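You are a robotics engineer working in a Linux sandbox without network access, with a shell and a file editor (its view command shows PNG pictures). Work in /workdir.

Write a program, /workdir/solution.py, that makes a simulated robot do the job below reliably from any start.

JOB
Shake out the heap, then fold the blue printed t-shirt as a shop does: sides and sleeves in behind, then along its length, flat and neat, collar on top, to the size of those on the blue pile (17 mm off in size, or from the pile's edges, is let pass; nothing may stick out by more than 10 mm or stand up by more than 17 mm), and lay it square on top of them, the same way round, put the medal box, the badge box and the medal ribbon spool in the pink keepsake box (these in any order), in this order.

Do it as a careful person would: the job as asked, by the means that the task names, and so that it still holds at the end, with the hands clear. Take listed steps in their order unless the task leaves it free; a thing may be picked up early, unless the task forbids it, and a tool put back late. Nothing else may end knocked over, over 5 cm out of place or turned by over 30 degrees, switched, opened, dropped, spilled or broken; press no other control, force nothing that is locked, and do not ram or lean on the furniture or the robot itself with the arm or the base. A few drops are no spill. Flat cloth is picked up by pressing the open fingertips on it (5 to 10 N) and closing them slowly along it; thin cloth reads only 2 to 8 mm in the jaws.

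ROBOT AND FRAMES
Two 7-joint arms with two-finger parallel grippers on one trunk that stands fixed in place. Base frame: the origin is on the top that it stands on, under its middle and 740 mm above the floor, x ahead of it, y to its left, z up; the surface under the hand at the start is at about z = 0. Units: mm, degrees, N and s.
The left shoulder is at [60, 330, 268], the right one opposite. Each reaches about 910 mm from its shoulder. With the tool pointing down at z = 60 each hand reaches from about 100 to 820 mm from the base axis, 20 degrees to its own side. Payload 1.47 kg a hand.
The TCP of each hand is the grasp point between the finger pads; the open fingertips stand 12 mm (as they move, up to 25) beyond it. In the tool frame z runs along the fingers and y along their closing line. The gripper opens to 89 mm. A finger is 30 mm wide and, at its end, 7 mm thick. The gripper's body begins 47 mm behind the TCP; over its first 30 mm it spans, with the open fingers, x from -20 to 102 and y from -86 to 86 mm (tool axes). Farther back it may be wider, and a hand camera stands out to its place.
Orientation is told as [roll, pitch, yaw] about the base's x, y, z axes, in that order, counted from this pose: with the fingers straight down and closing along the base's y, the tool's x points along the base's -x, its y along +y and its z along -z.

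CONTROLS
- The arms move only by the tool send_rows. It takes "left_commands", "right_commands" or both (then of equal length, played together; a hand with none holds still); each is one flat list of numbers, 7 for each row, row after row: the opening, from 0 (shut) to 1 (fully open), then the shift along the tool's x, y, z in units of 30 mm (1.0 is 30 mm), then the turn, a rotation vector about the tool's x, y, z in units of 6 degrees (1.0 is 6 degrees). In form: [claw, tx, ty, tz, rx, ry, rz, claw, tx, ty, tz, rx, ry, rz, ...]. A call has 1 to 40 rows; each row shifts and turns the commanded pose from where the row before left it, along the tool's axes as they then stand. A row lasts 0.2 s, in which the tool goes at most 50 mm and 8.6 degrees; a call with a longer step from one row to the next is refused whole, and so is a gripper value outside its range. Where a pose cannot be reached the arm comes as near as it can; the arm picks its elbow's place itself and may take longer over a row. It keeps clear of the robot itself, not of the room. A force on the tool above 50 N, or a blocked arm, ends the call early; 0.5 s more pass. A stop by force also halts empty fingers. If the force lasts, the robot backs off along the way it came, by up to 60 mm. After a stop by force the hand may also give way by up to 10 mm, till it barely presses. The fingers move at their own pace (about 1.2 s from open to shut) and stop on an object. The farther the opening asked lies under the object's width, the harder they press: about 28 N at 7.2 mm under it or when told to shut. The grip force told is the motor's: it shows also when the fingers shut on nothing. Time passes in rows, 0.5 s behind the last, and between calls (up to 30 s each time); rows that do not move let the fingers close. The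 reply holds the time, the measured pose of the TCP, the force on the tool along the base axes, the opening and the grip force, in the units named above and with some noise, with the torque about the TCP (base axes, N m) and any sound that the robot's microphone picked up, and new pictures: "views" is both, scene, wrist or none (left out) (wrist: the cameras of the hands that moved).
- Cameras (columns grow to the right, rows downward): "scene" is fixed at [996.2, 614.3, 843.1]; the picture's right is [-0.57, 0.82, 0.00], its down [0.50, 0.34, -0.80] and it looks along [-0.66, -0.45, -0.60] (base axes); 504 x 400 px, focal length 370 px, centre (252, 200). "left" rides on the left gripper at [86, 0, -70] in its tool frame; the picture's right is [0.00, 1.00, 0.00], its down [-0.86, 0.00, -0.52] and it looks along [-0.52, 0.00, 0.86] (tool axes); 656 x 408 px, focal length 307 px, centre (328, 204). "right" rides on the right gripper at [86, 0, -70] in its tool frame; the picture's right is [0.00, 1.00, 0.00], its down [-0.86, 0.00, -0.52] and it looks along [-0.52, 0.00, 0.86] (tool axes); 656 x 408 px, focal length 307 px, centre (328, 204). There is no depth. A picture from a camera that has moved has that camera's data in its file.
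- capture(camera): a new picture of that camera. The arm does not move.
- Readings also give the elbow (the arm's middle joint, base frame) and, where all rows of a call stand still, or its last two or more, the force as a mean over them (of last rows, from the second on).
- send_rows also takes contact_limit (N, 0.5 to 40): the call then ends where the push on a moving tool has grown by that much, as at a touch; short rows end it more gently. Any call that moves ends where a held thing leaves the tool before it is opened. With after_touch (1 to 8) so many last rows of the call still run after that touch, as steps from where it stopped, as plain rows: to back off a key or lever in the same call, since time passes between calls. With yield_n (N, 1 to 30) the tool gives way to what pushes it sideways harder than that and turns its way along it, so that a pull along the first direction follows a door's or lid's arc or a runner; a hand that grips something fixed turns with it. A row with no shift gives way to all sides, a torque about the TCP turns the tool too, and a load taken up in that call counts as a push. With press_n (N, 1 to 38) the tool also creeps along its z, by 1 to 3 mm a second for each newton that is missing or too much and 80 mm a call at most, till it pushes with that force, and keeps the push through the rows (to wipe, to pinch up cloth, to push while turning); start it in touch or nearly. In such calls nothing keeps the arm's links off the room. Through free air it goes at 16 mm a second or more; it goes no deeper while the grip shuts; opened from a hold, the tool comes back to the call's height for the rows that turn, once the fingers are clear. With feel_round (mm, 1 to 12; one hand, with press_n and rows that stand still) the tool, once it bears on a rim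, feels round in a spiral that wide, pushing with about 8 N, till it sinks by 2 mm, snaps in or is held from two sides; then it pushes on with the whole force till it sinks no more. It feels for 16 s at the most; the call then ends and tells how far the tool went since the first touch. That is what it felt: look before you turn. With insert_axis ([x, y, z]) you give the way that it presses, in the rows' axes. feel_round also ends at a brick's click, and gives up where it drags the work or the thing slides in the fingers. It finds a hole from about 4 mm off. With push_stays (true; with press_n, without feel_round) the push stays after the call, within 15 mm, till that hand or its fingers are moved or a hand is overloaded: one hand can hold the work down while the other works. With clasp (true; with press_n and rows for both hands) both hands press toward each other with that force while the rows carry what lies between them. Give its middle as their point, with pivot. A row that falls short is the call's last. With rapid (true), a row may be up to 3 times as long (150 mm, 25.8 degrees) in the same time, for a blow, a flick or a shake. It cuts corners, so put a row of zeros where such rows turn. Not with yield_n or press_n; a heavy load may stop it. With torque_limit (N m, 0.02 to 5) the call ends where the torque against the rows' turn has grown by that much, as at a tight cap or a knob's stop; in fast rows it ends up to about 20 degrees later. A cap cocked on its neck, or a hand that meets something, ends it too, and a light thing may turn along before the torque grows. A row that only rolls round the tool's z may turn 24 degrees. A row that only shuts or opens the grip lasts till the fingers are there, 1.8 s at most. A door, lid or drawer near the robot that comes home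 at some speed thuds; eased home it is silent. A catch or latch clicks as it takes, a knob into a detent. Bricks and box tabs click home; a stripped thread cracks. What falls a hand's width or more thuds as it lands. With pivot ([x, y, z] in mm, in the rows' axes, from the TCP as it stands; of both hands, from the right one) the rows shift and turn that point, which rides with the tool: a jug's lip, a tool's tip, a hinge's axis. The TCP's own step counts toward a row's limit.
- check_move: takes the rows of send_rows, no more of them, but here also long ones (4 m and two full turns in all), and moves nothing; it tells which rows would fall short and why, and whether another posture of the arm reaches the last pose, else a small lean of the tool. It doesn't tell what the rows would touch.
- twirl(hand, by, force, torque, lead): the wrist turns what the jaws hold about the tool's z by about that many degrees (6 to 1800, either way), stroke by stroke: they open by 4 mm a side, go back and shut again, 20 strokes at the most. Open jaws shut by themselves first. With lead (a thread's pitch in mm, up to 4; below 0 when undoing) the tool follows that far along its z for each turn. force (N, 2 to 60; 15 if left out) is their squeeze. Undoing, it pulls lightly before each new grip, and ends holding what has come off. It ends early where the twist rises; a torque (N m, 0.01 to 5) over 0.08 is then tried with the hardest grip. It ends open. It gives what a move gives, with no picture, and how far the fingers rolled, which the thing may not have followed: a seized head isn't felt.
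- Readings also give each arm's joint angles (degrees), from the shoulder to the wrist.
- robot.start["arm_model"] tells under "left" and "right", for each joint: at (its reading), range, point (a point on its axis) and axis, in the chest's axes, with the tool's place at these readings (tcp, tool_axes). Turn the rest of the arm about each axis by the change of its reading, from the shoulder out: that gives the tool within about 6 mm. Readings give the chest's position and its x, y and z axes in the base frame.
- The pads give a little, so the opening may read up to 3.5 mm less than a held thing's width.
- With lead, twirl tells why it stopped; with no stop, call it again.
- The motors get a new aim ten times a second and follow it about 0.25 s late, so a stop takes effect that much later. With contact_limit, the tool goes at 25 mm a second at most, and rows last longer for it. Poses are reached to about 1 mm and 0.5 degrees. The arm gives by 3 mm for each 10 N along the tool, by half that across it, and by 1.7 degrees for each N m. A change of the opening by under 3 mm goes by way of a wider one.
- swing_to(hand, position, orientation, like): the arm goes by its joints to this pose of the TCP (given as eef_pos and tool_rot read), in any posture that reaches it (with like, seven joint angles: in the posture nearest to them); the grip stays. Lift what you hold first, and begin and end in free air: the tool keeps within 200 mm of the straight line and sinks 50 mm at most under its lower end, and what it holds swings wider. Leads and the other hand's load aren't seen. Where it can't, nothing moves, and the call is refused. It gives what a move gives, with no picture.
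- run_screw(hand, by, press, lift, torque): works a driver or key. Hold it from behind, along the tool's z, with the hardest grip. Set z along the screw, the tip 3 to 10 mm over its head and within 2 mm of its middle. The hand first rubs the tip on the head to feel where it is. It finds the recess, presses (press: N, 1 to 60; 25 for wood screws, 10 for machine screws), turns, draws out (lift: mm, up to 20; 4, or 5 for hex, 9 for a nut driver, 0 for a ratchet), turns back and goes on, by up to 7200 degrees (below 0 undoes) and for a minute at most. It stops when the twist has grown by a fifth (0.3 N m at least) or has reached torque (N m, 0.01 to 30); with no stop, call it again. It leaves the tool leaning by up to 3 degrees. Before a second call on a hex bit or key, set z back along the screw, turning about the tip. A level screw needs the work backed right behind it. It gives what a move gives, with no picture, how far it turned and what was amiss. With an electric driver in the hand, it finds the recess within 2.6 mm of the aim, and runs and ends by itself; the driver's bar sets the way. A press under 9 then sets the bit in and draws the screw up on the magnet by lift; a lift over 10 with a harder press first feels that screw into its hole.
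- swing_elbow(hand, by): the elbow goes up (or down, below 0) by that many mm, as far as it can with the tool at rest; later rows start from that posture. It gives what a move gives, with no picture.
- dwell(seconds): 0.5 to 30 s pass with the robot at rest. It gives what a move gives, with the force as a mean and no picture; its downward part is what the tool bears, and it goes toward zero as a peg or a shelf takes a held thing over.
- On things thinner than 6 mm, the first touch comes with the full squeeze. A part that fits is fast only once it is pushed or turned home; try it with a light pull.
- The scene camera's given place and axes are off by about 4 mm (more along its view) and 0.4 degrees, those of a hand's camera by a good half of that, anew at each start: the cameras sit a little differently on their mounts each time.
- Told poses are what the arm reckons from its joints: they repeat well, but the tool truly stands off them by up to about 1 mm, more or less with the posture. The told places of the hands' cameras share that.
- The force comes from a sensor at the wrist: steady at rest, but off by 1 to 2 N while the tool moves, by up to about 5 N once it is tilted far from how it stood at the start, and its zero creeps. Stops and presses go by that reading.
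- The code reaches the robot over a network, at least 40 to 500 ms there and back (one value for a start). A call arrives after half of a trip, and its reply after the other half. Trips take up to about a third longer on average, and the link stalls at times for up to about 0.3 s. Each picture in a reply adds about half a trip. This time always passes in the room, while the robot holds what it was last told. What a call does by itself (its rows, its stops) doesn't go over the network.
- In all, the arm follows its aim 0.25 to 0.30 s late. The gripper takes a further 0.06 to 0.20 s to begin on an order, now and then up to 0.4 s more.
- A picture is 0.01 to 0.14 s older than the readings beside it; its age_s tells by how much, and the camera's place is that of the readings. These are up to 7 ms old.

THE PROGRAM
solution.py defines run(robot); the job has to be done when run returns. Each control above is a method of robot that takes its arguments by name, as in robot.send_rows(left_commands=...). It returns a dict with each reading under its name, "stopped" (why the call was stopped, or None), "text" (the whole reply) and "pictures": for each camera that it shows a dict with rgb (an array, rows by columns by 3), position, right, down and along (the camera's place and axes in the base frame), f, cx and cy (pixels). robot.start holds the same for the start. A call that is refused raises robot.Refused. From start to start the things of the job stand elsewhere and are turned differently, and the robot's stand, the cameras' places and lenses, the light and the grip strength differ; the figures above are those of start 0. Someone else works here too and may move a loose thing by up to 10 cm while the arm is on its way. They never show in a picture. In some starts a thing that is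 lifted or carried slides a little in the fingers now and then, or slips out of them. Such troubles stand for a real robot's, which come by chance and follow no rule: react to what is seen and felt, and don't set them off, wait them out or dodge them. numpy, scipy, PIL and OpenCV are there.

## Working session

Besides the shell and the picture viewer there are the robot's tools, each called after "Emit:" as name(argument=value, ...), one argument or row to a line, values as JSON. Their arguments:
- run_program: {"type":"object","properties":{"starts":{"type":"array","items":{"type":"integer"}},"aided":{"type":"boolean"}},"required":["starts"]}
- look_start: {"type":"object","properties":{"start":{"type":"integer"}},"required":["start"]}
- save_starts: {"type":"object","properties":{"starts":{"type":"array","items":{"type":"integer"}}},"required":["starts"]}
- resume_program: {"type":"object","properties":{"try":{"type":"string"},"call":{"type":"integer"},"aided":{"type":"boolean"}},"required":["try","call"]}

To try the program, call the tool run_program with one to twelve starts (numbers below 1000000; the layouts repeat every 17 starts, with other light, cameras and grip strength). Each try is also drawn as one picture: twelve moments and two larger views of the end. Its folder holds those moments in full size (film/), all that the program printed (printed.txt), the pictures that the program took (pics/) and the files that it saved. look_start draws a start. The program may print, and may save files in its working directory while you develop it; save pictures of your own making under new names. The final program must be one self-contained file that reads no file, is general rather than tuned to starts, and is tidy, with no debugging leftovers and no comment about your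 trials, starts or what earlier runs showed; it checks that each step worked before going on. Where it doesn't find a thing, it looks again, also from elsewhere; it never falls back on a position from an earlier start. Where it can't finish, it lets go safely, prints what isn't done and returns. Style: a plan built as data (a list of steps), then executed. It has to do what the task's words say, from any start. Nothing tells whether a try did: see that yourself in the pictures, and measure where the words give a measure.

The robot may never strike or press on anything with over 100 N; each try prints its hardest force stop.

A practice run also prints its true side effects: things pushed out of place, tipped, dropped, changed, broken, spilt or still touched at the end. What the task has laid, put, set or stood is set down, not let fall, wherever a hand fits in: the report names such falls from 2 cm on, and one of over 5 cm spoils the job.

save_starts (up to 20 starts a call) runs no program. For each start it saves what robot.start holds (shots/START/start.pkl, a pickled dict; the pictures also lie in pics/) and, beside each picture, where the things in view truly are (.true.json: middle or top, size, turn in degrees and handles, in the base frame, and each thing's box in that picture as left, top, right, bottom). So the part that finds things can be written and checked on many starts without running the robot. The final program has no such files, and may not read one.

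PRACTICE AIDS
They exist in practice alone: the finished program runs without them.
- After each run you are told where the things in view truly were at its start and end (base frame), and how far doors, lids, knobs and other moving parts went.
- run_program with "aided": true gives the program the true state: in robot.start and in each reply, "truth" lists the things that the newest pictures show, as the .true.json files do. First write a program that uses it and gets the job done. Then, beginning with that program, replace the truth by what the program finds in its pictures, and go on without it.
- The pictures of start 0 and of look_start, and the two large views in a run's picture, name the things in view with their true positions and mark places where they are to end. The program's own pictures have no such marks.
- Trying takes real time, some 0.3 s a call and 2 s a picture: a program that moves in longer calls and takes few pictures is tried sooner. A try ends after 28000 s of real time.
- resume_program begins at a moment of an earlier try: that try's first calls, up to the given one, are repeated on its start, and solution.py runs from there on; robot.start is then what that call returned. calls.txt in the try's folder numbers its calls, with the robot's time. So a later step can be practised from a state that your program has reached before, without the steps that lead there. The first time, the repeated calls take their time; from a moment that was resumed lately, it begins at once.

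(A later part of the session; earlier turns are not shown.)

```bash
cd /workdir && cat src/c_shirt.py src/d_job.py
```

```text
# ---------------------------------------------------------------- the shirt's outline

# The flat shirt as u + iv: u from its middle line, v from the neck down. The half with u >= 0.
SLEEVE_TIP, CUFF_END, ARMPIT, HEM_CORNER = 248 + 113j, 205 + 187j, 160 + 180j, 154 + 430j
HALF_SHIRT = [13j, 30 + 10j, 54 - 2j, 150 + 44j, SLEEVE_TIP, CUFF_END, ARMPIT, HEM_CORNER, 430j]
MIDDLE, PRINT, LOW_PRINT = 215j, (-70 + 85j, 70 + 235j), (-90 + 195j, 90 + 240j)
RIM_STEP = 6.0


def flat_shirt():
    """Its corners, points all round its rim, their outward normals and a picture of it at 2 mm a cell."""
    corners = np.array(HALF_SHIRT + [-np.conj(z) for z in HALF_SHIRT[-2:0:-1]])
    rim, normals = [], []
    for a, b in zip(corners, np.roll(corners, -1)):
        count = round(abs(b - a) / RIM_STEP)
        rim += [a + (b - a) * (k + 0.5) / count for k in range(count)]
        normals += [-1j * unit(b - a)] * count
    body = cv2.fillPoly(np.zeros((260, 290), np.uint8), [np.int32(xy(corners + 290 + 40j) / 2)], 1)
    return corners, np.array(rim), np.array(normals), ndi.distance_transform_edt(1 - body) * 2


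CORNERS, RIM, RIM_NORMALS, OUTSIDE = flat_shirt()
HEM = (np.abs(RIM.real) < 125) & (RIM.imag > 425)


def off_shirt(own):
    """How far places in the shirt's own frame lie outside the flat shirt."""
    return OUTSIDE[np.clip(own.imag / 2 + 20, 0, 259).astype(int), np.clip(own.real / 2 + 145, 0, 289).astype(int)]


class Lie(namedtuple("Lie", "origin way score")):
    """A place and turn of the flat shirt, and how well the outline bears it out."""

    def place(self, own):
        return self.origin + self.way * own

    def own(self, at):
        return (at - self.origin) / self.way


def large(mask):
    """The parts of the mask that are larger than any piece of the print."""
    labels, _ = ndi.label(mask)
    return mask & (np.bincount(labels.ravel()) > 2500)[labels]


class Cloth:
    """The shirt as the hand cameras show it from above: its cells, its outline and its print."""

    def __init__(self, pictures, allowed, height=3.0):
        seen = np.array([from_above(p, unshaded(p), height) > 0.99 for p in pictures])
        views = np.array([from_above(p, balanced(p), height) for p in pictures])
        blue = coloured(views, "shirt")
        mask = np.all([~large(s & ~b) for b, s in zip(blue, seen)], 0) & seen.any(0) & allowed
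        pieces = [piece for piece in blobs(ndi.binary_opening(mask)) if (piece & blue.any(0)).sum() > 1500]
        if not pieces:
            raise Trouble("the shirt is not to be seen")
        self.mask = ndi.binary_fill_holes(pieces[0])
        self.rgb = (views * seen[..., None]).sum(0) / np.maximum(seen.sum(0), 1)[..., None]
        self.cells = GRID[self.mask]
        self.area = len(self.cells) * CELL ** 2
        self.printed = GRID[ndi.binary_erosion(self.mask, iterations=5) & (self.rgb[..., 0] > 0.7 * self.rgb[..., 2])
                            & (self.rgb[..., 0] > 0.6)]
        fine = cv2.resize(cv2.GaussianBlur(np.float32(self.mask), (0, 0), 1.0), None, fx=2, fy=2) > 0.5
        line = max(cv2.findContours(np.uint8(fine), cv2.RETR_EXTERNAL, cv2.CHAIN_APPROX_NONE)[0], key=len)[:, 0]
        line = ndi.gaussian_filter1d(line - 0.5, 1.5, axis=0, mode="wrap") @ (1j, 1) * CELL / 2 + ORIGIN
        self.normals = -1j * unit(ndi.gaussian_filter1d(xy(line), 4, axis=0, order=1, mode="wrap") @ (1, 1j))
        self.normals *= np.sign(np.sum((line - line.mean()) * self.normals.conj()).real)
        self.line = line + 0.5 * self.normals

    def nearest(self, at):
        return self.line[np.argmin(np.abs(self.line - at))]

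    def inward(self, at, radius=45.0):
        return unit(self.cells[np.abs(self.cells - self.nearest(at)) < radius].mean() - at)

    def sharpness(self):
        """For each point of the outline: near 1 at a thin tip, 0 on a straight edge, below 0 in a bay."""
        disc = np.float32(np.abs(np.arange(-20, 21)[:, None] + 1j * np.arange(-20, 21)) <= 20)
        return 1 - 2 * cv2.filter2D(np.float32(self.mask), -1, disc / disc.sum())[cell_of(self.line)]

    def lies(self, trusted, count=3):
        """The best ways to lay the flat shirt's rim along the trusted part of the outline."""
        keep = trusted(self.line)
        if keep.sum() < 100:
            return []
        way = self.normals[keep][::14, None] / RIM_NORMALS[::2]
        origin = self.line[keep][::14, None] - way * RIM[::2]
        way, origin, scores = self.fit(way.ravel(), origin.ravel(), keep, RIM, RIM_NORMALS)
        sample = self.cells[trusted(self.cells)][::9]
        scores -= (off_shirt((sample - origin[:, None]) / way[:, None]) > 7).sum(1) * 9 * CELL ** 2 / 60
        chosen = []
        for k in np.argsort(-scores):
            lie = Lie(origin[k], way[k], scores[k])
            if len(chosen) < count and all(np.abs(lie.place(CORNERS) - other.place(CORNERS)).mean() > 30 for other in chosen):
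                chosen.append(lie)
        return chosen

    def follow(self, lie, part):
        """The lie near a known one at which this part of the rim fits best."""
        shifts = (np.arange(-40, 41, 8)[:, None] + 1j * np.arange(-40, 41, 8)).reshape(-1, 1)
        way = lie.way * turn(np.arange(-12, 13, 3)) + 0 * shifts
        origin = lie.place(MIDDLE) + shifts - way * MIDDLE
        way, origin, scores = self.fit(way.ravel(), origin.ravel(), np.s_[:], RIM[part], RIM_NORMALS[part])
        k = np.argmax(scores - 0.3 * np.abs(origin - lie.origin) - 0.3 * np.abs(origin + 430j * way - lie.place(430j)))
        return Lie(origin[k], way[k], scores[k])

    def fit(self, way, origin, keep, rim, rim_normals):
        """Refines the most promising of these turns and places; the score is the length of rim that lies on the outline."""
        line, normals = self.line[keep], self.normals[keep]
        nearest = cKDTree(xy(line)).query(xy(GRID))[1]

        def agreement(tolerance, every=1):
            placed = way[:, None] * rim[::every] + origin[:, None]
            k = nearest[cell_of(placed)]
            facing = (way[:, None] * rim_normals[::every] * normals[k].conj()).real
            return np.exp(-(np.abs(placed - line[k]) / tolerance) ** 2) * np.clip((facing - 0.6) / 0.3, 0, 1), placed, line[k]

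        best = np.argsort(-agreement(10, 2)[0].sum(1))[:500]
        way, origin = way[best], origin[best]
        for tolerance in (14, 12, 10, 8, 7, 7):
            weight, placed, beside = agreement(tolerance)
            pivot = (weight * placed).sum(1) / (weight.sum(1) + 1e-9)
            out = way[:, None] * rim_normals
            slopes = np.stack([out.real, out.imag, (1j * (placed - pivot[:, None]) * out.conj()).real / 100], -1)
            pull = np.einsum("hk,hki,hk->hi", weight, slopes, ((beside - placed) * out.conj()).real)
            step = np.linalg.solve(np.einsum("hk,hki,hkj->hij", weight, slopes, slopes) + 0.3 * np.eye(3), pull[..., None])[..., 0]
            spin = np.exp(1j * step[:, 2] / 100)
            way, origin = way * spin, (origin - pivot) * spin + pivot + step[:, 0] + 1j * step[:, 1]
        return way, origin, RIM_STEP * agreement(7)[0].sum(1)

    def bare(self, lie):
        """For each point of the rim, whether it lies open on the outline."""
        distance, k = cKDTree(xy(self.line)).query(xy(lie.place(RIM)))
        return (distance < 9) & ((lie.way * RIM_NORMALS * self.normals[k].conj()).real > 0.8)

    def gaps(self, lie):
        """For each point of the rim, how far from it the outline passes."""
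        return cKDTree(xy(self.line)).query(xy(lie.place(RIM)))[0]

    def extent(self, lie, side, v, band=8.0):
        """How far the cloth reaches out on one side of the middle line, at `v` from the neck."""
        own = lie.own(self.line)
        return (side * own.real)[np.abs(own.imag - v) < band].max(initial=0)

    def neck(self, lie):
        """The own places of the two ends of the neck's notch, if the outline shows it; else None."""
        own = lie.own(self.line)
        near = own[np.abs(own.imag - 8) < 36]
        a, middle, b = (near[np.abs(near.real - u) < reach] for u, reach in ((50, 30), (0, 12), (-50, 30)))
        if min(len(a), len(middle), len(b)) == 0:
            return None
        a, b = a[np.argmin(a.imag - 0.1 * a.real)], b[np.argmin(b.imag + 0.1 * b.real)]
        depth = middle.imag.min() - (a.imag + b.imag) / 2
        return (a, b) if (depth > 4 and abs(a - b) > 65) or (self.area > 105000 and middle.imag.min() < 22) else None

    def hem(self, lie):
        """The own v of the end opposite the neck."""
        own = lie.own(self.line)
        return np.median(own.imag[(np.abs(own.real) < 70) & (own.imag > min(MIDDLE.imag, own.imag.max() - 50))])

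    def face_up(self, lie):
        own = lie.own(self.printed)
        low = np.abs(own.real[within(own, LOW_PRINT)])
        return (len(low) > 15 and np.percentile(low, 95) < 56) or (within(own, PRINT).sum() > 60 and self.neck(lie) is not None)

    def flaws(self, lie):
        """The own places along the rim where cloth is missing, and those of cloth that lies beyond it."""
        gap = ndi.distance_transform_edt(~self.mask)[cell_of(lie.place(RIM))] * CELL
        own = lie.own(self.line)
        return RIM[gap > 14], own[off_shirt(own) > 14]


# ---------------------------------------------------------------- the job

RIGHT_HALF = (170 - 500j, 700 + 120j)
LEFT_HALF = (280 + 200j, 720 + 680j)
TABLE = (60 - 470j, 700 + 620j)
KEEPSAKES = {                   # colour, size, place in the box (along, across), jaws close along the box
    "medal box": ("navy", (55, 40, 22), -42 - 12j, False),
    "badge box": ("yellow", (50, 36, 24), 42 - 12j, False),
    "medal ribbon spool": (None, (36, 36, 26), 33j, True),
}
PILE_SIZE, PILE_TOP = (229.0, 189.0), 50.0
PILE_OUTLINE = np.array([z for half in (-110 + 53j, -90 + 88j, 94 + 87j, 107 + 76j) for z in (half, np.conj(half))])
BOARD_SIZE, BOX_SIZE, BOX_FLOOR = (140, 130, 8), (170, 130, 45), 4.0
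CARRY_Z = 70.0

PINCH_GAP, PINCH_Z, INSET = 35.0, 2.5, 18.0
LANE, HANG_Z, LAY_TOWARD, LAY_AWAY = 80.0, 450.0, (640.0, 240.0), (220.0, 610.0)
SHOULDER_GRIP, HEM_GRIP, WIDEST, ROUNDS = 90.0, 138 + 412j, 540.0, 14
FOLD_LINE, LENGTH_LINE, ARCH, FOLD_INSET, FOLD_LEAN = 97.0, 228.0, 0.8, 12.0, 30.0
TURN_RADIUS, TURN_PIVOT = 145.0, 480 + 85j
CORNER_HOLD, CORNER_LEAN = 58.0, {"left": -5.0, "right": 20.0}
GRIPS = RIM - INSET * RIM_NORMALS
ROOMY = np.abs(GRIPS[:, None] - RIM).min(1) > INSET - 2.5


class Job:
    def __init__(self, robot):
        self.arms = Arms(robot)
        self.pile = self.board = self.box = self.lie = None
        self.draws, self.flipped = 0, True
        self.things = {}
        self.folded = []
        self.trusted = lambda at: at.real > 0
        self.chance = np.random.default_rng(1)

    # ------------------------------------------------------------ looking

    def overhead(self, hand, at, z=450.0):
        return Pose(at, z, 0.0, 24 + 0j, STROKE)

    def aside(self, hand):
        return reach(hand, complex(420, LANE + 330 * SIDE[hand]), 400.0, 0.0, STROKE)

    def views(self, places, z=450.0):
        goal = {hand: self.overhead(hand, at, z) for hand, at in places.items()}
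        self.arms.move(*self.arms.route(goal), pace=BRISK, views="wrist")
        return dict(zip([name for name in self.arms.reply["pictures"] if name in HANDS], self.arms.pictures()))

    def survey(self):
        for left, right in ((470 + 400j, 470 - 230j), (520 + 480j, 520 - 300j), (430 + 330j, 430 - 150j)):
            pictures = self.views({"left": left, "right": right}, 430.0)
            self.pile = self.pile or self.find_pile(pictures["left"])
            self.board = self.board or find_block(pictures["right"], "laden wood", [BOARD_SIZE], RIGHT_HALF, tolerance=8)
            self.box = self.box or find_block(pictures["right"], "pink", [BOX_SIZE], RIGHT_HALF)
            for name in KEEPSAKES:
                self.spot(name, pictures["right"])
            if self.pile and self.board and self.box:
                break
        if not (self.pile and self.box):
            raise Trouble("the pile or the keepsake box is not to be seen")

    def find_pile(self, picture):
        """The pile, with `way` pointing from the collar to the fold, which is the end that the print lies nearer to."""
        pile = find_block(picture, "shirt", [(*PILE_SIZE, 28)], LEFT_HALF, lambda at: 15.0, outline=PILE_OUTLINE)
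        if pile is None:
            return None
        rgb = from_above(picture, balanced(picture), PILE_TOP)
        printed = GRID[(pile.distance(GRID) < -15) & (rgb[..., 0] > 0.7 * rgb[..., 2])]
        return pile._replace(way=pile.way * np.sign(((printed.mean() - pile.at) / pile.way).real)) if len(printed) else None

    def floor(self, at):
        if self.box and self.box.distance(at) < 0:
            return BOX_FLOOR
        return self.board.top if self.board and self.board.distance(at) < 0 else 0.0

    def spot(self, name, picture):
        colour, size, _, _ = KEEPSAKES[name]
        if colour:
            shapes = [shape for shape in permutations(size) if shape[0] > shape[1]]
            thing = find_block(picture, colour, shapes, RIGHT_HALF, self.floor, tolerance=4.5)
        else:
            thing = find_disc(picture, size[0], size[2], RIGHT_HALF, self.floor)
        if thing:
            self.things[name] = thing
        return thing

    def look(self, height=3.0):
        pictures = self.views({hand: complex(410, LANE + 150 * SIDE[hand]) for hand in HANDS})
        return self.cloth(list(pictures.values()), height)

    def cloth(self, pictures, height=3.0):
        allowed = within(GRID, TABLE) & (self.pile.distance(GRID) > 10)
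        for picture in pictures:
            allowed &= self.pile.distance(ground(picture, project(picture, xyz(GRID, 3.0)), PILE_TOP)) > 10
        return Cloth(pictures, allowed, height)

    def find_board(self):
        picture = self.views({"right": self.board.at - 30 if self.board else 450 - 160j}, 380.0)["right"]
        self.board = find_block(picture, "laden wood", [BOARD_SIZE], RIGHT_HALF) or self.board

    # ------------------------------------------------------------ keepsakes

    def search(self, name):
        for at in (440 - 230j, 360 - 330j, 520 - 120j, 540 - 330j):
            picture = self.views({"right": at}, 380.0)["right"]
            seen = {other: self.spot(other, picture) for other in KEEPSAKES}
            if seen[name]:
                return seen[name]
        raise Trouble(f"the {name} is not to be seen")

    def grasp_for(self, name, thing):
        """The pose that takes the thing with the most room for the fingers, and the width that the jaws will meet."""
        if KEEPSAKES[name][0]:
            ways = [(1j * thing.way, thing.width, 0), (thing.way, thing.length, 12)]
        else:
            ways = [(turn(angle), thing.width, 0) for angle in range(0, 180, 30)]
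        others = [other for key, other in self.things.items() if key != name]
        options = []
        for closing, width, extra in ways:
            fingers = thing.at + closing * np.outer([1, -1], width / 2 + np.array([24 - 15j, 24, 24 + 15j, 10 - 15j, 10 + 15j]))
            room = min([np.abs(self.box.distance(fingers)).min()] + [other.distance(fingers).min() for other in others])
            for cost, pose in stances("right", thing.at, thing.foot + 5, closing, min(STROKE, width + 24)):
                options.append((cost + extra + 6 * max(0, 6 - room), pose, width))
        if not options:
            raise Trouble(f"the {name} is out of reach")
        return min(options, key=lambda option: option[0])[1:]

    def take(self, name):
        """Picks a keepsake up. Returns the pose in which it was gripped and the thing as it stood."""
        arms, thing = self.arms, self.things.get(name) or self.search(name)
        for _ in range(5):
            grasp, width = self.grasp_for(name, thing)
            arms.move(*arms.route({"right": grasp.but(z=140.0, gap=STROKE)}), {"right": grasp.but(z=100.0, gap=STROKE)},
                      pace=BRISK, views="wrist")
            before, thing = thing, self.spot(name, arms.pictures()[0])
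            if thing and abs(thing.at - before.at) < 12:
                break
            thing = thing or self.search(name)
        else:
            raise Trouble(f"the {name} does not stay where it is seen")
        grasp, width = self.grasp_for(name, thing)
        arms.move({"right": grasp.but(z=80.0)}, {"right": grasp.but(z=thing.top + 10)})
        if arms.move({"right": grasp}, contact_limit=8):
            raise Trouble(f"a finger came down on something beside the {name}")
        arms.move({"right": grasp.but(gap=0.0)}, {"right": grasp.but(z=grasp.z + 6, gap=0.0)})
        if abs(arms.width("right") + 1.5 - width) > 6:
            raise Trouble(f"the {name} is not well in the jaws")
        return grasp, thing

    def set_down(self, name, grasp, thing, at, closing, floor):
        arms = self.arms
        pitch = (grasp.lean / turn(grasp.spin)).real
        spins = [spin for spin in wrap(heading(closing) + 90, 180) + np.array([-180, 0, 180]) if twist("right", at, spin) < WRIST_TURN]
        spin = min(spins, key=lambda spin: overreach("right", at, 20, pitch * turn(spin)) + 0.05 * abs(spin - grasp.spin))
        goal = Pose(at, floor + grasp.z - thing.foot, spin, pitch * turn(spin), 0.0)
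        arms.move({"right": grasp.but(z=CARRY_Z, gap=0.0)}, {"right": goal.but(z=CARRY_Z)}, {"right": goal.but(z=goal.z + 22)})
        width = arms.width("right")
        if width < 10:
            raise Trouble(f"the {name} has left the jaws")
        arms.move({"right": goal.but(z=goal.z - 3)}, pace=Pace(3, 8), contact_limit=4)
        free = arms.now["right"].but(gap=min(STROKE, width + 16))
        arms.move({"right": free}, {"right": free.but(z=100.0)}, {"right": free.but(z=110.0, gap=STROKE)}, {"rows": 4}, views="wrist")
        return self.spot(name, arms.pictures()[0])

    def release_keepsake(self):
        """Lowers whatever the right hand may hold till it rests, and frees the hand."""
        arms = self.arms
        if arms.now["right"].gap == 0 and arms.width("right") > 10:
            arms.move({"right": arms.now["right"].but(z=2.0)}, pace=Pace(4, 8), contact_limit=4)
        free = arms.now["right"].but(gap=min(STROKE, arms.width("right") + 16))
        arms.move({"right": free}, {"right": free.but(z=max(free.z, 110.0))})

    def bring(self, name, destination, arrived):
        for _ in range(5):
            try:
                grasp, thing = self.take(name)
                thing = self.set_down(name, grasp, thing, *destination()) or self.search(name)
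            except Trouble as trouble:
                print(f"{name}: {trouble}")
                self.release_keepsake()
                thing = self.search(name)
            if arrived(thing):
                return
        raise Trouble(f"the {name} would not be moved")

    def set_aside(self, name):
        """Stands a keepsake where the shirt will not sweep over it."""
        def free_place():
            places = (np.arange(300, 660, 10)[:, None] + 1j * np.arange(-410, -190, 10)).ravel()
            room = np.min([self.box.distance(places) - 58, np.abs(places - SHOULDER["right"]) - NEAREST]
                          + [self.board.distance(places) - 36 for _ in [0] if self.board]
                          + [np.abs(places - other.at) - 70 for key, other in self.things.items() if key != name], 0)
            return places[np.argmin(places.imag + 0.3 * places.real - 20 * np.minimum(room, 0))], 1j, 0.0

        self.bring(name, free_place, lambda thing: thing.at.imag < -185 and self.floor(thing.at) == 0)

    def put_in_box(self, name):
        _, _, slot, lengthwise = KEEPSAKES[name]

        def its_place():
            way = self.box.way * np.sign(self.box.way.real + self.box.way.imag)
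            return self.box.at + way * slot, way if lengthwise else 1j * way, BOX_FLOOR

        self.find_box()
        self.bring(name, its_place, lambda thing: self.box.distance(thing.corners()).max() < 3)

    def find_box(self):
        for offset in (-30, -90 + 60j, 20 + 100j):
            picture = self.views({"right": self.box.at + offset}, 300.0)["right"]
            box = find_block(picture, "pink", [BOX_SIZE], RIGHT_HALF)
            if box:
                self.box = box
                return
        raise Trouble("the keepsake box is not to be seen")
```

```bash
cd /workdir && cat src/e_open.py
```

```text
    # ------------------------------------------------------------ handling cloth

    def pinch_poses(self, hand, at, closing, slack=30, gap=PINCH_GAP, surface=None, pitch=0.0):
        """(cost, pose) for the ways to pinch here with both fingertips on the same level surface."""
        ways = []
        for cost, pose in stances(hand, at, PINCH_Z, closing, gap, slack, pitch):
            sweep = at + turn(pose.spin) * (np.array([-16, 0, 16])[:, None] + 1j * (gap / 2 + 9) * np.array([-1, 0, 1])).ravel()
            floors = {self.floor(z) for z in sweep} if surface is None else {surface}
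            solids = [self.box, *self.things.values()] + [self.pile] * (surface is None)
            if len(floors) == 1 and within(sweep, TABLE).all() and min(solid.distance(sweep).min() for solid in solids) > 18:
                ways.append((cost, pose.but(z=floors.pop() + PINCH_Z + 13 * np.sin(np.radians(abs(pose.lean))))))
        return ways

    def approach(self, spots, idle=True):
        others = {hand: self.aside(hand) for hand in HANDS if idle and hand not in spots}
        near = {hand: pose.but(z=pose.z + 45) for hand, pose in spots.items()}
        for up in (150, 90):
            legs = self.arms.route({**{hand: pose.but(z=pose.z + up) for hand, pose in spots.items()}, **others}) + [near]
            if self.arms.apart(legs, 10.0):
                break
        return legs

    def pinch(self, spots, idle=True, shift=None, lift=50.0):
        """Presses the fingertips on the cloth and shuts them. With `shift` one finger stands and the other comes to it."""
        arms = self.arms
        arms.move(*self.approach(spots, idle), {**spots, "pace": SLOW}, pace=BRISK)
        legs = []
        if shift:
            spots = {hand: pose.but(at=pose.at + shift * pose.gap / 2, gap=3.0) for hand, pose in spots.items()}
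            legs = [{**spots, "rows": 4}]
        shut = {hand: pose.but(gap=0.0) for hand, pose in spots.items()}
        arms.move(*legs, shut, {hand: pose.but(z=pose.z + lift) for hand, pose in shut.items()}, pace=Pace(30, 8))
        if not all(self.holds(hand) for hand in spots):
            raise Trouble("the fingers shut on nothing")

    def holds(self, hand):
        return self.arms.now[hand].gap == 0 and self.arms.width(hand) > 0.8

    def release_legs(self, poses, onward, gap=PINCH_GAP):
        """The fingers open while they go on the way the cloth was drawn, so that its edge falls forward."""
        return [{**{hand: pose.but(at=pose.at + by * onward, z=pose.z + up, gap=gap) for hand, pose in poses.items()}, "rows": rows}
                for by, up, rows in ((16, 0, 3), (34, 8, 1), (44, 80, 1))]

    def let_go(self, hands, onward):
        self.arms.move(*self.release_legs(self.arms.shifted(hands), onward))

    def put_down(self):
        """Lays down whatever cloth the hands still hold, and frees them."""
        arms = self.arms
        holding = [hand for hand in HANDS if self.holds(hand)]
        try:
            empty = {hand: self.aside(hand) for hand in HANDS if hand not in holding}
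            if empty:
                arms.move(*arms.route(empty), pace=BRISK)
            if holding and max(arms.now[hand].z for hand in holding) > 120:
                middle = np.mean([arms.now[hand].at for hand in holding])
                arms.move(*[{hand: reach(hand, complex(x, LANE) + arms.now[hand].at - middle, z, arms.now[hand].spin)
                             for hand in holding} for x, z in ((500, 400.0), (320, 40.0))])
        except Trouble as trouble:
            print(f"laying the shirt down: {trouble}")
        if holding:
            arms.move(arms.shifted(holding, gap=PINCH_GAP), arms.shifted(holding, up=90, gap=PINCH_GAP))
        self.trusted = lambda at: at.real > 0

    def shake(self, hands, depth=80.0):
        top, low = self.arms.shifted(hands), self.arms.shifted(hands, up=-depth)
        return [{**leg, "pace": SHAKE} for leg in (low, top, low, top, top)]

    # ------------------------------------------------------------ opening the shirt out

    def pair(self, spots, middle, swing, span, z):
        """Both hands `span` apart about `middle`, turned by `swing` degrees from how they took hold."""
        across = unit(spots["left"].at - spots["right"].at) * turn(swing)
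        return {hand: reach(hand, middle + SIDE[hand] * across * span / 2, z, spots[hand].spin + swing) for hand in HANDS}

    def lift_legs(self, spots):
        left, right = spots["left"].at, spots["right"].at
        swing, middle = wrap(90 - heading(left - right)), (left + right) / 2
        goal = complex(np.clip(middle.real, 400, 470), LANE - 30)
        shares = np.linspace(0, 1, 3 + int(abs(swing) / 30))[1:]
        return swing, goal, [self.pair(spots, middle + (goal - middle) * share, swing * share, abs(left - right) - 8,
                                       150 + (HANG_Z - 150) * share) for share in shares]

    def lay_legs(self, spots, swing, span, lay):
        """The way down onto the table. `lay` is its direction, 1 or -1 along x, and the lane that it keeps to."""
        first, last = LAY_AWAY if lay.real > 0 else LAY_TOWARD
        last -= lay.real * 0.1 * max(0, span - 400)
        lane = min(lay.imag, 285 - span / 2)
        return [self.pair(spots, complex(first + (last - first) * share, lane), swing, span, z)
                for share, z in ((0, HANG_Z - 20), (0.45, 215.0), (0.85, 45.0), (1, 14.0))]

    def hold_for(self, left, right, lay):
        """Poses in which the hands can pinch at these places, lift the cloth and lay it out; None if there are none."""
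        across = 1j * unit(left - right)
        ways = [self.pinch_poses(hand, at, across, 45) for hand, at in zip(HANDS, (left, right))]
        options = sorted(((a + b, {"left": p, "right": q}) for a, p in ways[0][:5] for b, q in ways[1][:5]), key=lambda o: o[0])
        tries = 0
        for _, spots in options:
            if clearance(spots) < 10:
                continue
            swing, _, legs = self.lift_legs(spots)
            legs += self.lay_legs(spots, swing, abs(left - right), lay)
            if any(twist(hand, pose.at, pose.spin) > WRIST_TURN or clearance(leg) < 10 for leg in legs for hand, pose in leg.items()):
                continue
            if self.arms.can(self.approach(spots) + [spots] + legs):
                return spots
            tries += 1
            if tries == 2:
                break
        return None

    def spread(self, spots, lay, taut=False):
        """Lifts what both hands hold, draws it tight, shakes it and draws it down onto the table."""
        arms = self.arms
        swing, middle, lift = self.lift_legs(spots)
        arms.move(*lift, pace=Pace(65, 12))
        span = abs(spots["left"].at - spots["right"].at) - 8
        if not taut:
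            arms.move(self.pair(spots, middle, swing, min(WIDEST, span + 300), HANG_Z), pace=Pace(5, 8), contact_limit=2.5)
            span = abs(arms.now["left"].at - arms.now["right"].at) - 14
            arms.move(self.pair(spots, middle, swing, span, HANG_Z))
        arms.move(*self.shake(HANDS))
        if not all(self.holds(hand) for hand in HANDS):
            raise Trouble("the shirt slipped from a hand")
        arms.move(*self.lay_legs(spots, swing, span + 3, lay))
        end = arms.now["left"].at.real
        self.let_go(HANDS, lay.real)
        self.trusted = lambda at: (end - at.real) * lay.real > 45
        self.draws = 0

    def hang_by_tip(self, cloth):
        """Hangs the cloth from a tip and trails it out; the other hand then takes the far end, and both spread it."""
        arms = self.arms
        worth = cloth.sharpness() + 0.3 * self.trusted(cloth.line) + 0.1 * np.cos(heading(cloth.normals) / 57.3 - self.chance.uniform(0, 7))
        hand, spot = self.tip_pinch(cloth, worth, HANDS)
        other, lane = OTHER[hand], LANE
        self.pinch({hand: spot})
        arms.move({hand: reach(hand, spot.at, 280.0, spot.spin)}, {hand: reach(hand, complex(520, lane), 560.0)}, pace=BRISK)
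        arms.move(*self.shake([hand]), {hand: reach(hand, complex(600, lane), 540.0)}, {hand: reach(hand, complex(430, lane), 310.0)},
                  {hand: reach(hand, complex(230, lane), 60.0), other: self.overhead(other, complex(500, lane - 190 * SIDE[hand]), 380.0)},
                  pace=Pace(60, 12), views="wrist")
        if not self.holds(hand):
            raise Trouble("the shirt slipped from the hand")
        cloth = self.cloth([dict(zip([name for name in arms.reply["pictures"] if name in HANDS], arms.pictures()))[other]])
        worth = np.abs(cloth.line - arms.now[hand].at) / 100 + cloth.sharpness() - 9 * (cloth.line.real < 380)
        _, tail = self.tip_pinch(cloth, worth, [other], holder=hand)
        self.pinch({other: tail}, idle=False)
        spots = {hand: arms.now[hand], other: tail}
        swing = wrap(90 - heading(spots["left"].at - spots["right"].at))
        self.spread({side: pose.but(spin=-swing) for side, pose in spots.items()}, complex(-1, lane))

    def tip_pinch(self, cloth, worth, hands, holder=None):
        """The hand and the pose for the worthiest point of the outline that can be pinched."""
        worth = worth.copy()
        for _ in range(12):
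            tip = cloth.line[np.argmax(worth)]
            inward = cloth.inward(tip)
            at = tip + (INSET + 2) * inward
            for hand in sorted(hands, key=lambda hand: -SIDE[hand] * (at.imag - 40)):
                for _, pose in self.pinch_poses(hand, at, 1j * inward, 90)[:2]:
                    if abs(pose.lean) < 25 and self.arms.can(self.approach({hand: pose}, holder is None) + [{hand: pose}]):
                        return hand, pose
            worth[np.abs(cloth.line - tip) < 25] = -99
        raise Trouble("no tip of the shirt can be pinched")

    def grip_place(self, cloth, lie, k):
        """Where the k-th grip lies, going by the edge that is really seen there."""
        rim = lie.place(RIM[k])
        return lie.place(GRIPS[k]) + cloth.nearest(rim) - rim

    def pinchable(self, at):
        clear = np.min([solid.distance(at) for solid in (self.box, self.pile, *self.things.values())], 0) > 40
        return clear & within(at, TABLE) & (np.abs(self.board.distance(at)) > 22 if self.board else True)

    def lay_for(self, cloth, lie, left, right):
        """The direction and the lane in which the shirt, held at these places, comes to lie print down."""
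        laid = (lie.place(RIM) - (left + right) / 2) * unit(1j / (left - right))
        onward = np.sign(laid.real.mean()) * (1 if cloth.face_up(lie) else -1)
        laid = -np.conj(laid) if cloth.face_up(lie) else laid
        lanes = np.arange(100.0, 25.0, -5.0)
        room = [self.pile.distance(laid + complex((LAY_AWAY if onward > 0 else LAY_TOWARD)[1], lane)).min() for lane in lanes]
        return complex(onward, lanes[np.argmax(np.minimum(room, -15))])

    def hang_from(self, cloth, lie, places):
        """Spreads the shirt from these two places, if the hands can take them."""
        places = sorted(places, key=lambda at: -at.imag)
        for left, right in (places, places[::-1]):
            lay = self.lay_for(cloth, lie, left, right)
            spots = abs(wrap(heading(left - right) - 90)) < 110 and self.hold_for(left, right, lay)
            if spots:
                self.pinch(spots)
                self.spread(spots, lay, taut=lie.score > 420 or cloth.area > 105000)
                self.flipped = cloth.face_up(lie)
                return True
        return False

    def by_hem(self, cloth, lie):
        free = cloth.bare(lie) & ROOMY & self.pinchable(lie.place(GRIPS)) & (RIM.imag > 395)
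        costs = [np.abs(GRIPS - ideal) + 999 * ~free for ideal in (HEM_GRIP, -np.conj(HEM_GRIP))]
        return (cloth.bare(lie)[HEM].mean() > 0.5 and max(cost.min() for cost in costs) < 70
                and self.hang_from(cloth, lie, [self.grip_place(cloth, lie, np.argmin(cost)) for cost in costs]))

    def by_shoulders(self, cloth, lie):
        own, inside, places = lie.own(cloth.line), cloth.line - INSET * cloth.normals, []
        for side, end in zip((1, -1), cloth.neck(lie) or ()):
            slope = np.abs(heading(side * (own.real - end.real) + 1j * (own.imag - end.imag)) - 30)
            costs = np.abs(np.abs(own - end) - SHOULDER_GRIP + slope) + 999 * ((slope > 40) | ~self.pinchable(inside))
            places += [inside[np.argmin(costs)]] if costs.min() < 35 else []
        return len(places) == 2 and self.hang_from(cloth, lie, places)

    def by_end(self, cloth, lie):
        """Takes the hem's corners or the shoulders, if they lie open; rather the end that was not held last."""
        ways = (self.by_hem, self.by_shoulders) if self.trusted(lie.place(420j)) else (self.by_shoulders, self.by_hem)
        return any(way(cloth, lie) for way in ways)

    def by_edge(self, cloth, lie):
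        """Takes two points of the open edge from which the shirt will hang with the least of it doubled."""
        k = np.flatnonzero(cloth.bare(lie) & ROOMY & self.trusted(lie.place(RIM)) & self.pinchable(lie.place(GRIPS)))
        a, b = (k[index] for index in np.triu_indices(len(k), 1))
        span, along = np.abs(GRIPS[b] - GRIPS[a]), unit(GRIPS[b] - GRIPS[a])
        corners = ((CORNERS - GRIPS[a, None]) / along[:, None]).imag
        doubled = np.minimum(corners.max(1, initial=0), -corners.min(1, initial=0))
        worth = (0.8 * np.minimum(span, 330) - doubled - 0.3 * np.abs(wrap(heading(lie.way * along) - 90, 180))
                 + self.chance.uniform(0, 12, len(a)) - 999 * (span < 150))
        for _ in range(10):
            if len(worth) == 0 or worth.max() < 30:
                break
            best = np.argmax(worth)
            if self.hang_from(cloth, lie, [self.grip_place(cloth, lie, k) for k in (a[best], b[best])]):
                return True
            worth[(np.abs(GRIPS[a] - GRIPS[a[best]]) < 20) & (np.abs(GRIPS[b] - GRIPS[b[best]]) < 20)] = -999
        return False

    def side_hold(self, cloth, lie, side, insets, legs_from):
        """Poses that pinch the sleeve and the hem's corner of one side, and from which `legs_from` them can be played."""
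        ends = []
        for heights, inset in zip((sorted(range(115, 180, 15), key=lambda v: -cloth.extent(lie, side, v)), range(408, 320, -14)), insets):
            ends.append([lie.place(complex(side * (cloth.extent(lie, side, v) - inset), v)) for v in heights])
        outer = "left" if (side * lie.way).imag > 0 else "right"
        options = []
        for far in HANDS:
            spots = {}
            for hand, places in zip((OTHER[far], far), sorted(ends, key=lambda places: places[0].real)):
                pitch = 18.0 if hand != far and far == outer else 0.0
                ways = [pose for at in places for _, pose in self.pinch_poses(hand, at, lie.way, 0, pitch=pitch) if abs(pose.spin) < 90]
                spots.update({hand: pose for pose in ways[:1]})
            options += [spots] * (len(spots) == 2)
        for spots in sorted(options, key=lambda spots: -min(clearance({**spots, **leg}) for leg in legs_from(spots))):
            if self.arms.can(self.approach(spots) + [spots] + legs_from(spots)):
                return spots
        raise Trouble("the shirt's side cannot be pinched")

    def draw_aside(self, cloth, lie, side, distance):
        """Draws the shirt along the table by one side, which unrolls a sleeve that is tucked under on the other."""
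        outward = side * lie.way

        def legs_from(spots):
            ways = np.arange(distance, 0, -5.0)[:, None] * outward
            ends = ways + [pose.at for pose in spots.values()]
            room = np.min([solid.distance(ends) for solid in (self.box, self.pile, *self.things.values())], (0, 2))
            way = ways[np.argmax(np.minimum(room, 52)), 0]
            legs = [{hand: moved(hand, pose, way * share, self.floor(pose.at + way) + z - pose.z)
                     for hand, pose in spots.items()} for share, z in ((0.15, 26.0), (0.85, 26.0), (1, 12.0))]
            return legs + self.release_legs(legs[-1], 0.5 * outward)

        spots = self.side_hold(cloth, lie, side, (24.0, INSET), legs_from)
        self.pinch(spots, lift=16.0)
        self.arms.move(*legs_from({hand: pose.but(gap=0.0) for hand, pose in spots.items()}), pace=Pace(25, 8))
        self.trusted = lambda at: at.real > 0
        self.draws, self.flipped = self.draws + 1, False

    def body_flat(self, cloth, lie):
        neck = cloth.neck(lie)
        return (neck and cloth.hem(lie) - np.mean(neck).imag > (420 if self.flipped else 395) and cloth.area > 110000
                and all(cloth.extent(lie, 1, v) + cloth.extent(lie, -1, v) > 275 for v in (250, 320, 390))
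                and len(cloth.flaws(lie)[1]) < 150 and not cloth.face_up(lie) and abs(wrap(heading(lie.way) - 90, 180)) < 20)

    def unroll_sleeve(self, cloth, lie):
        """Draws the shirt aside if a sleeve is tucked in. Returns whether one was."""
        left = 1 if lie.way.imag > 0 else -1
        short = {side: SLEEVE_TIP.real - cloth.extent(lie, side, 135.0, 45.0) for side in (1, -1)}
        needed = {side: min(2 * short[side] + 15, 150.0) * (short[side] > 22) for side in short}
        grips = lie.place(left * (SLEEVE_TIP.real - 24) + np.array([125j, 408j - left * 92]))
        shifts = np.arange(-100.0, 200.0, 5.0)
        room = max(shift for shift in shifts[shifts <= 150 - lie.place(MIDDLE).imag]
                   if self.pile.distance(grips + 1j * shift).min() > 55 and (grips + 1j * shift).imag.max() < 330)
        if needed[left] or needed[-left] > max(room, 0) + 15:
            self.draw_aside(cloth, lie, -left, max(needed[left], needed[-left] - room))
        elif needed[-left]:
            self.draw_aside(cloth, lie, left, max(needed[-left], min(room, 90 - lie.place(MIDDLE).imag)))
        return any(needed.values())

    def open_out(self, weak=5):
        """Shakes the heap out till the shirt lies flat and print down, its length toward the robot."""
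        self.find_board()
        for _ in range(ROUNDS):
            try:
                cloth = self.look()
                lie = (cloth.lies(self.trusted) or [None])[0]
                if lie and self.body_flat(cloth, lie):
                    if self.draws >= 3 or not self.unroll_sleeve(cloth, lie):
                        self.lie = lie
                        return
                    continue
                weak = 0 if lie and lie.score > 380 else weak + 1
                if not (lie and lie.score > 230 and weak < 5 and (self.by_end(cloth, lie) or self.by_edge(cloth, lie))):
                    weak = 1
                    self.hang_by_tip(cloth)
            except Trouble as trouble:
                print(f"opening the shirt out: {trouble}")
                self.put_down()
        raise Trouble("the shirt would not lie flat")
```

```bash
cd /workdir && cat src/f_fold.py src/z_dev.py dev/x2.py dev/e7.py dev/e8.py
```

```text
    # ------------------------------------------------------------ folding

    def relook(self):
        cloth = self.look()
        self.lie = cloth.follow(self.lie, (np.abs(RIM.real) < 85) | ~np.isin(np.sign(RIM.real), self.folded))
        return cloth

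    def arch(self, spots, inward, line, end_z):
        """Legs that carry pinched cloth over a fold line, which goes through the place `line`."""
        legs = []
        for angle in np.linspace(0, np.pi, 9)[1:]:
            leg = {}
            for hand, pose in spots.items():
                radius = ((line - pose.at) / inward).real
                z = max(pose.z + 12, ARCH * radius * np.sin(angle) + end_z * angle / np.pi)
                leg[hand] = reach(hand, pose.at + inward * radius * (1 - np.cos(angle)), z, pose.spin, 0.0,
                                  pose.lean - inward * FOLD_LEAN * angle / np.pi)
            legs.append(leg)
        return legs + self.release_legs(legs[-1], 0.6 * inward, 20.0)

    def fold_over(self, spots, inward, line, end_z):
        arms = self.arms
        self.pinch(spots, shift=inward, lift=12.0)
        legs = self.arch({hand: pose.but(at=pose.at + inward * pose.gap / 2) for hand, pose in spots.items()}, inward, line, end_z)
        arms.move(*legs[:4], pace=Pace(30, 8), views=DEVVIEWS)
        arms.move(*legs[4:-3], pace=Pace(30, 8), views=DEVVIEWS)
        if not all(self.holds(hand) for hand in spots):
            raise Trouble("the cloth slipped from a hand")
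        arms.move(*legs[-3:], views=DEVVIEWS)

    def fold_side(self, side):
        cloth, lie = self.relook(), self.lie
        inward, line = -side * lie.way, lie.place(side * FOLD_LINE)
        spots = self.side_hold(cloth, lie, side, (18.0, 8.0), lambda spots: self.arch(spots, inward, line, 14.0))
        self.fold_over(spots, inward, line, 14.0)
        self.folded.append(side)

    def fold_sides(self):
        left = 1 if self.lie.way.imag > 0 else -1
        for side in (left, -left):
            self.fold_side(side)

    def fold_length(self):
        cloth, lie = self.relook(), self.lie
        hem = cloth.hem(lie)
        inward = -1j * lie.way
        across = lie.way * np.sign(lie.way.imag)
        spots = {}
        for hand in HANDS:
            ways = self.pinch_poses(hand, lie.place(complex(0, hem - 12)) + 64 * SIDE[hand] * across, inward, 0)
            pose = min((way for _, way in ways), key=lambda way: abs(way.spin - 90 * SIDE[hand]))
            spots[hand] = pose.but(lean=-SIDE[hand] * 6 * across, z=pose.z + 1)
        self.fold_over(spots, inward, lie.place(1j * LENGTH_LINE), 24.0)

    def packet(self, way):
        """The folded shirt as a block whose `way`, from the collar to the fold, is near the given one."""
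        cloth = self.look(10.0)
        ways = way * turn(np.arange(-25, 25, 0.5))
        straight = np.exp(-(wrap(heading(cloth.normals / ways[:, None]), 90) / 6) ** 2)
        way = ways[np.argmax(straight.sum(1))]
        own = cloth.line / way
        facing = [own[np.abs(heading(cloth.normals / (way * out))) < 20] for out in (1, 1j, -1j)]
        fold, left, right = np.median(facing[0].real), np.median(facing[1].imag), np.median(facing[2].imag)
        collar = np.mean([own.real[side * (own.imag - (left + right) / 2) > 0].min() for side in (1, -1)])
        return Block(way * complex(fold + collar, left + right) / 2, way, fold - collar, left - right, 0.0, 25.0)

    def turn_round(self, packet):
        """Draws the packet round on the table by its fold, till the fold is toward the robot."""
        swing = heading(-1 / packet.way) % 360
        ways = self.pinch_poses("left", packet.at + packet.way * (packet.length / 2 - 8), packet.way, 0, 40.0)
        spot = min((way for _, way in ways), key=lambda way: abs(way.spin + 90))
        self.pinch({"left": spot}, shift=-packet.way, lift=12.0)
        held = self.arms.now["left"]
        pivot, legs = held.at - TURN_RADIUS * packet.way, []
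        for share in np.linspace(0, 1, 19)[1:]:
            angle = swing * np.clip(1.3 * share - 0.3, 0, 1)
            at = pivot + (TURN_PIVOT - pivot) * min(1.0, 2 * share) + TURN_RADIUS * packet.way * turn(angle)
            legs.append({"left": reach("left", at, held.z, held.spin + angle)})
        self.arms.move(*legs, pace=Pace(25, 8))
        self.arms.move(*self.release_legs(legs[-1], -0.6, 30.0))

    def stack(self, packet):
        """Lifts the packet by the corners of its open end and lays it over onto the pile, fold first."""
        arms, pile, out = self.arms, self.pile, -packet.way
        spots = {}
        for hand in HANDS:
            at = packet.at + out * (packet.length / 2 - CORNER_HOLD + 25 + 1j * SIDE[hand] * (packet.width / 2 - 20))
            ways = self.pinch_poses(hand, at, out, 0, 50.0)
            pose = min((way for _, way in ways), key=lambda way: abs(way.spin - 90 * SIDE[hand]))
            spots[hand] = pose.but(lean=1j * out * CORNER_LEAN[hand], z=pose.z + 2 + abs(CORNER_LEAN[hand]) / 5)
        self.pinch(spots, shift=-out, lift=25.0)
        held, hang = arms.shifted(HANDS), packet.length - CORNER_HOLD
        middle, swing = (held["left"].at + held["right"].at) / 2, heading(pile.way / out)

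        def pair(at, z, swing=0.0, lean=0j):
            return {hand: reach(hand, at + (pose.at - middle) * turn(swing), z, pose.spin + swing, 0.0, pose.lean * turn(swing) + lean)
                    for hand, pose in held.items()}

        far, near = pile.at + pile.way * (packet.length / 2 + 10), pile.at + pile.way * (packet.length / 2 - hang - 4)
        top = PILE_TOP + hang
        arms.move(pair(middle - 0.12 * hang * out, 0.5 * hang), pair(middle - 0.5 * hang * out, 0.9 * hang),
                  pair(middle - 0.8 * hang * out, top + 45), pace=Pace(30, 8), views=DEVVIEWS)
        over = [pair(middle + (far - middle) * share - 60 * (1 - share), top + 45, swing * share) for share in (0.3, 0.55, 0.8, 1)]
        arms.move(*over, {"rows": 3}, pace=Pace(30, 8), views=DEVVIEWS)
        down = [pair(far + (near - far) * share, PILE_TOP + 20 + (hang - 20) * rise, swing, 25 * share * pile.way)
                for share, rise in ((0, 1.03), (0.1, 0.92), (0.4, 0.68), (0.7, 0.38), (0.92, 0.08), (1, 0))]
        arms.move(*down[:3], pace=Pace(20, 8), views=DEVVIEWS)
        arms.move(*down[3:], pace=Pace(20, 8), views=DEVVIEWS)
        arms.move(*self.release_legs(down[-1], -pile.way, 30.0), views=DEVVIEWS)


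# ======================= development wrapper (not part of the final program)
import os, time, traceback
T0 = time.time()
START = int(os.getcwd().split("start")[-1].split("_")[0])
LOG = open("log.txt", "w")
TRUTH = {}
DEVVIEWS = 'both'


def I(v):
    v = np.array(v)
    if np.iscomplexobj(v):
        v = xy(v)
    return str(np.round(v).astype(int).tolist()).replace(" ", "")


def log(*a):
    LOG.write(" ".join(str(x) for x in a) + "\n"); LOG.flush()


print = log
log(time.ctime())


class Spy:
    def __init__(s, robot):
        s.r, s.start, s.Refused, s.n, s.t = robot, robot.start, robot.Refused, 0, 0

    def __getattr__(s, name):
        def call(**k):
            import sys
            f = sys._getframe(1); who = []
            while f and len(who) < 1:
                if f.f_code.co_name not in ("move", "can", "views", "wrapped", "<lambda>", "<genexpr>"): who.append(f"{f.f_code.co_name}:{f.f_lineno}")
                f = f.f_back
            r = getattr(s.r, name)(**k); s.n += 1
            if name == "check_move":
                log(f"  #{s.n} check {who[0]}", r["text"][:110].replace("\n", " / ")); return r
            for t in r.get("truth") or []:
                TRUTH[t["name"] + (str(int(t["centre"][2] > 28)) if t["name"].startswith("folded") else "")] = t
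            s.t = r["time_s"]
            hs = [h for h in HANDS if h + "_commands" in k] or HANDS
            log(f"  #{s.n} {who[0]} t{r['time_s']:.0f} w{time.time() - T0:.0f}", *(f"|{h[0]} {I(r[h+'_eef_pos'])} F{I(r[h+'_wrist_force'])} g{r[h+'_gripper_width']} e{int(r[h+'_elbow'][0])}" for h in hs),
                "STOP " + r["stopped"][:100] if r["stopped"] else "", *("!! " + l[:170] for l in r["text"].split("\n") if "reach" in l or "sound" in l))
            return r
        return call


def guarded(fn):
    def run(robot):
        global SPY
        SPY = Spy(robot)
        try:
            fn(SPY)
        except Exception:
            log(traceback.format_exc())
        log("END t", SPY.t, "wall", int(time.time() - T0))
    return run


SHOT = [0, None, None]


def draw(tag="", spots=()):
    n, cloth, lie = SHOT
    im = np.ascontiguousarray(np.clip(cloth.rgb * 150, 0, 255).astype(np.uint8))
    px = lambda z: (int(((z - ORIGIN) / CELL).imag + .5), int(((z - ORIGIN) / CELL).real + .5))
    if lie:
        for z, w in zip(lie.place(RIM), cloth.bare(lie)): cv2.circle(im, px(z), 0, (0, 255, 0) if w else (255, 0, 0), -1)
        tag += f" s{lie.score:.0f}{'U' if cloth.face_up(lie) else 'D'}"
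    for h, p in spots:
        d = 1j * turn(p.spin) * p.gap / 2; cv2.line(im, px(p.at - d), px(p.at + d), (255, 255, 0) if h == "left" else (255, 0, 255), 2)
    im = im[50:355, 120:450].copy(); cv2.putText(im, f"{START}.{n} #{SPY.n} {tag}", (3, 14), 0, .45, (255, 255, 0), 1)
    cv2.imwrite(f"top{n:02d}.png", im[..., ::-1])


def hook(cls, name, after=None, before=None):
    inner = getattr(cls, name)
    def wrapped(self, *a, **k):
        if before: before(self, *a, **k)
        r = inner(self, *a, **k)
        if after: after(self, r, *a, **k)
        return r
    setattr(cls, name, wrapped)


def _cloth(job, c, *a):
    SHOT[:] = SHOT[0] + 1, c, None; t = TRUTH.get("blue printed t-shirt")
    log(f"LOOK {SHOT[0]} call {SPY.n} area {c.area:.0f}", *([f"own {I(t['own_corners'])} neck {I(t['neck'])} top {t['top_z']} open {t['lies_open']}"] if t else [])); draw()


def _lies(c, r, *a, **k):
    if r and SHOT[1] is c:
        SHOT[2] = r[0]; m, b = c.flaws(r[0]); log("LIE", [(int(l.score), int(heading(l.way))) for l in r[:3]], I(r[0].origin), "up" if c.face_up(r[0]) else "down", "beyond", len(b), "neck", I(c.neck(r[0]) or 0), "hem", I(np.nan_to_num(c.hem(r[0]))), "ext", I([[c.extent(r[0], s, v) for s in (1, -1)] for v in (50, 130, 250, 320, 390)])); draw()


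def _pinch(job, spots, *a, **k):
    import sys
    who = sys._getframe(2).f_code.co_name
    log("PINCH", who, *(f"{h[0]} {I(p.at)} z{p.z:.0f} spin {p.spin:.0f} lean {abs(p.lean):.0f}" + (f" own {I(SHOT[2].own(p.at))}" if SHOT[2] else "") for h, p in spots.items())); draw(who[:9], spots.items())


hook(Cloth, "follow", lambda c, r, *a: _lies(c, [r])); hook(Job, "cloth", _cloth); hook(Cloth, "lies", _lies); hook(Job, "pinch", before=_pinch)


hook(Job, "packet", lambda job, b, *a: log("PACKET", I(b.at), round(heading(b.way)), round(b.length), round(b.width)))
def pile_look(job):
    job.arms.move(*job.arms.route({"right": job.aside("right")}), pace=BRISK)
    for d in (-20 + 70j, -20 - 70j):
        job.arms.move(*job.arms.route({"left": Pose(job.pile.at + d, 290.0, 0.0, 24 + 0j, STROKE)}), {"rows": 2}, pace=BRISK, views="wrist")
    log("PILE", I(job.pile.at), round(heading(job.pile.way)), TRUTH.get("blue printed t-shirt"))

@guarded
def run(robot):
    job = Job(robot); job.survey()
    job.turn_round(job.packet(1))
    job.stack(job.packet(-1))
    pile_look(job)
SHOULDER_GRIP = (100.0, 125.0, 150.0)[START % 3]
ROUNDS = 7
@guarded
def run(robot):
    job = Job(robot); job.survey()
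    for n in KEEPSAKES:
        job.set_aside(n)
    job.open_out(); job.fold_sides(); job.fold_length(); job.stack()
    log(TRUTH.get("blue printed t-shirt"))

ROUNDS = 6
@guarded
def run(robot):
    job = Job(robot); job.survey(); job.flipped = False; job.draws = 3
    job.open_out(); job.fold_sides(); job.fold_length(); job.stack()
    log(TRUTH.get("blue printed t-shirt"))
```

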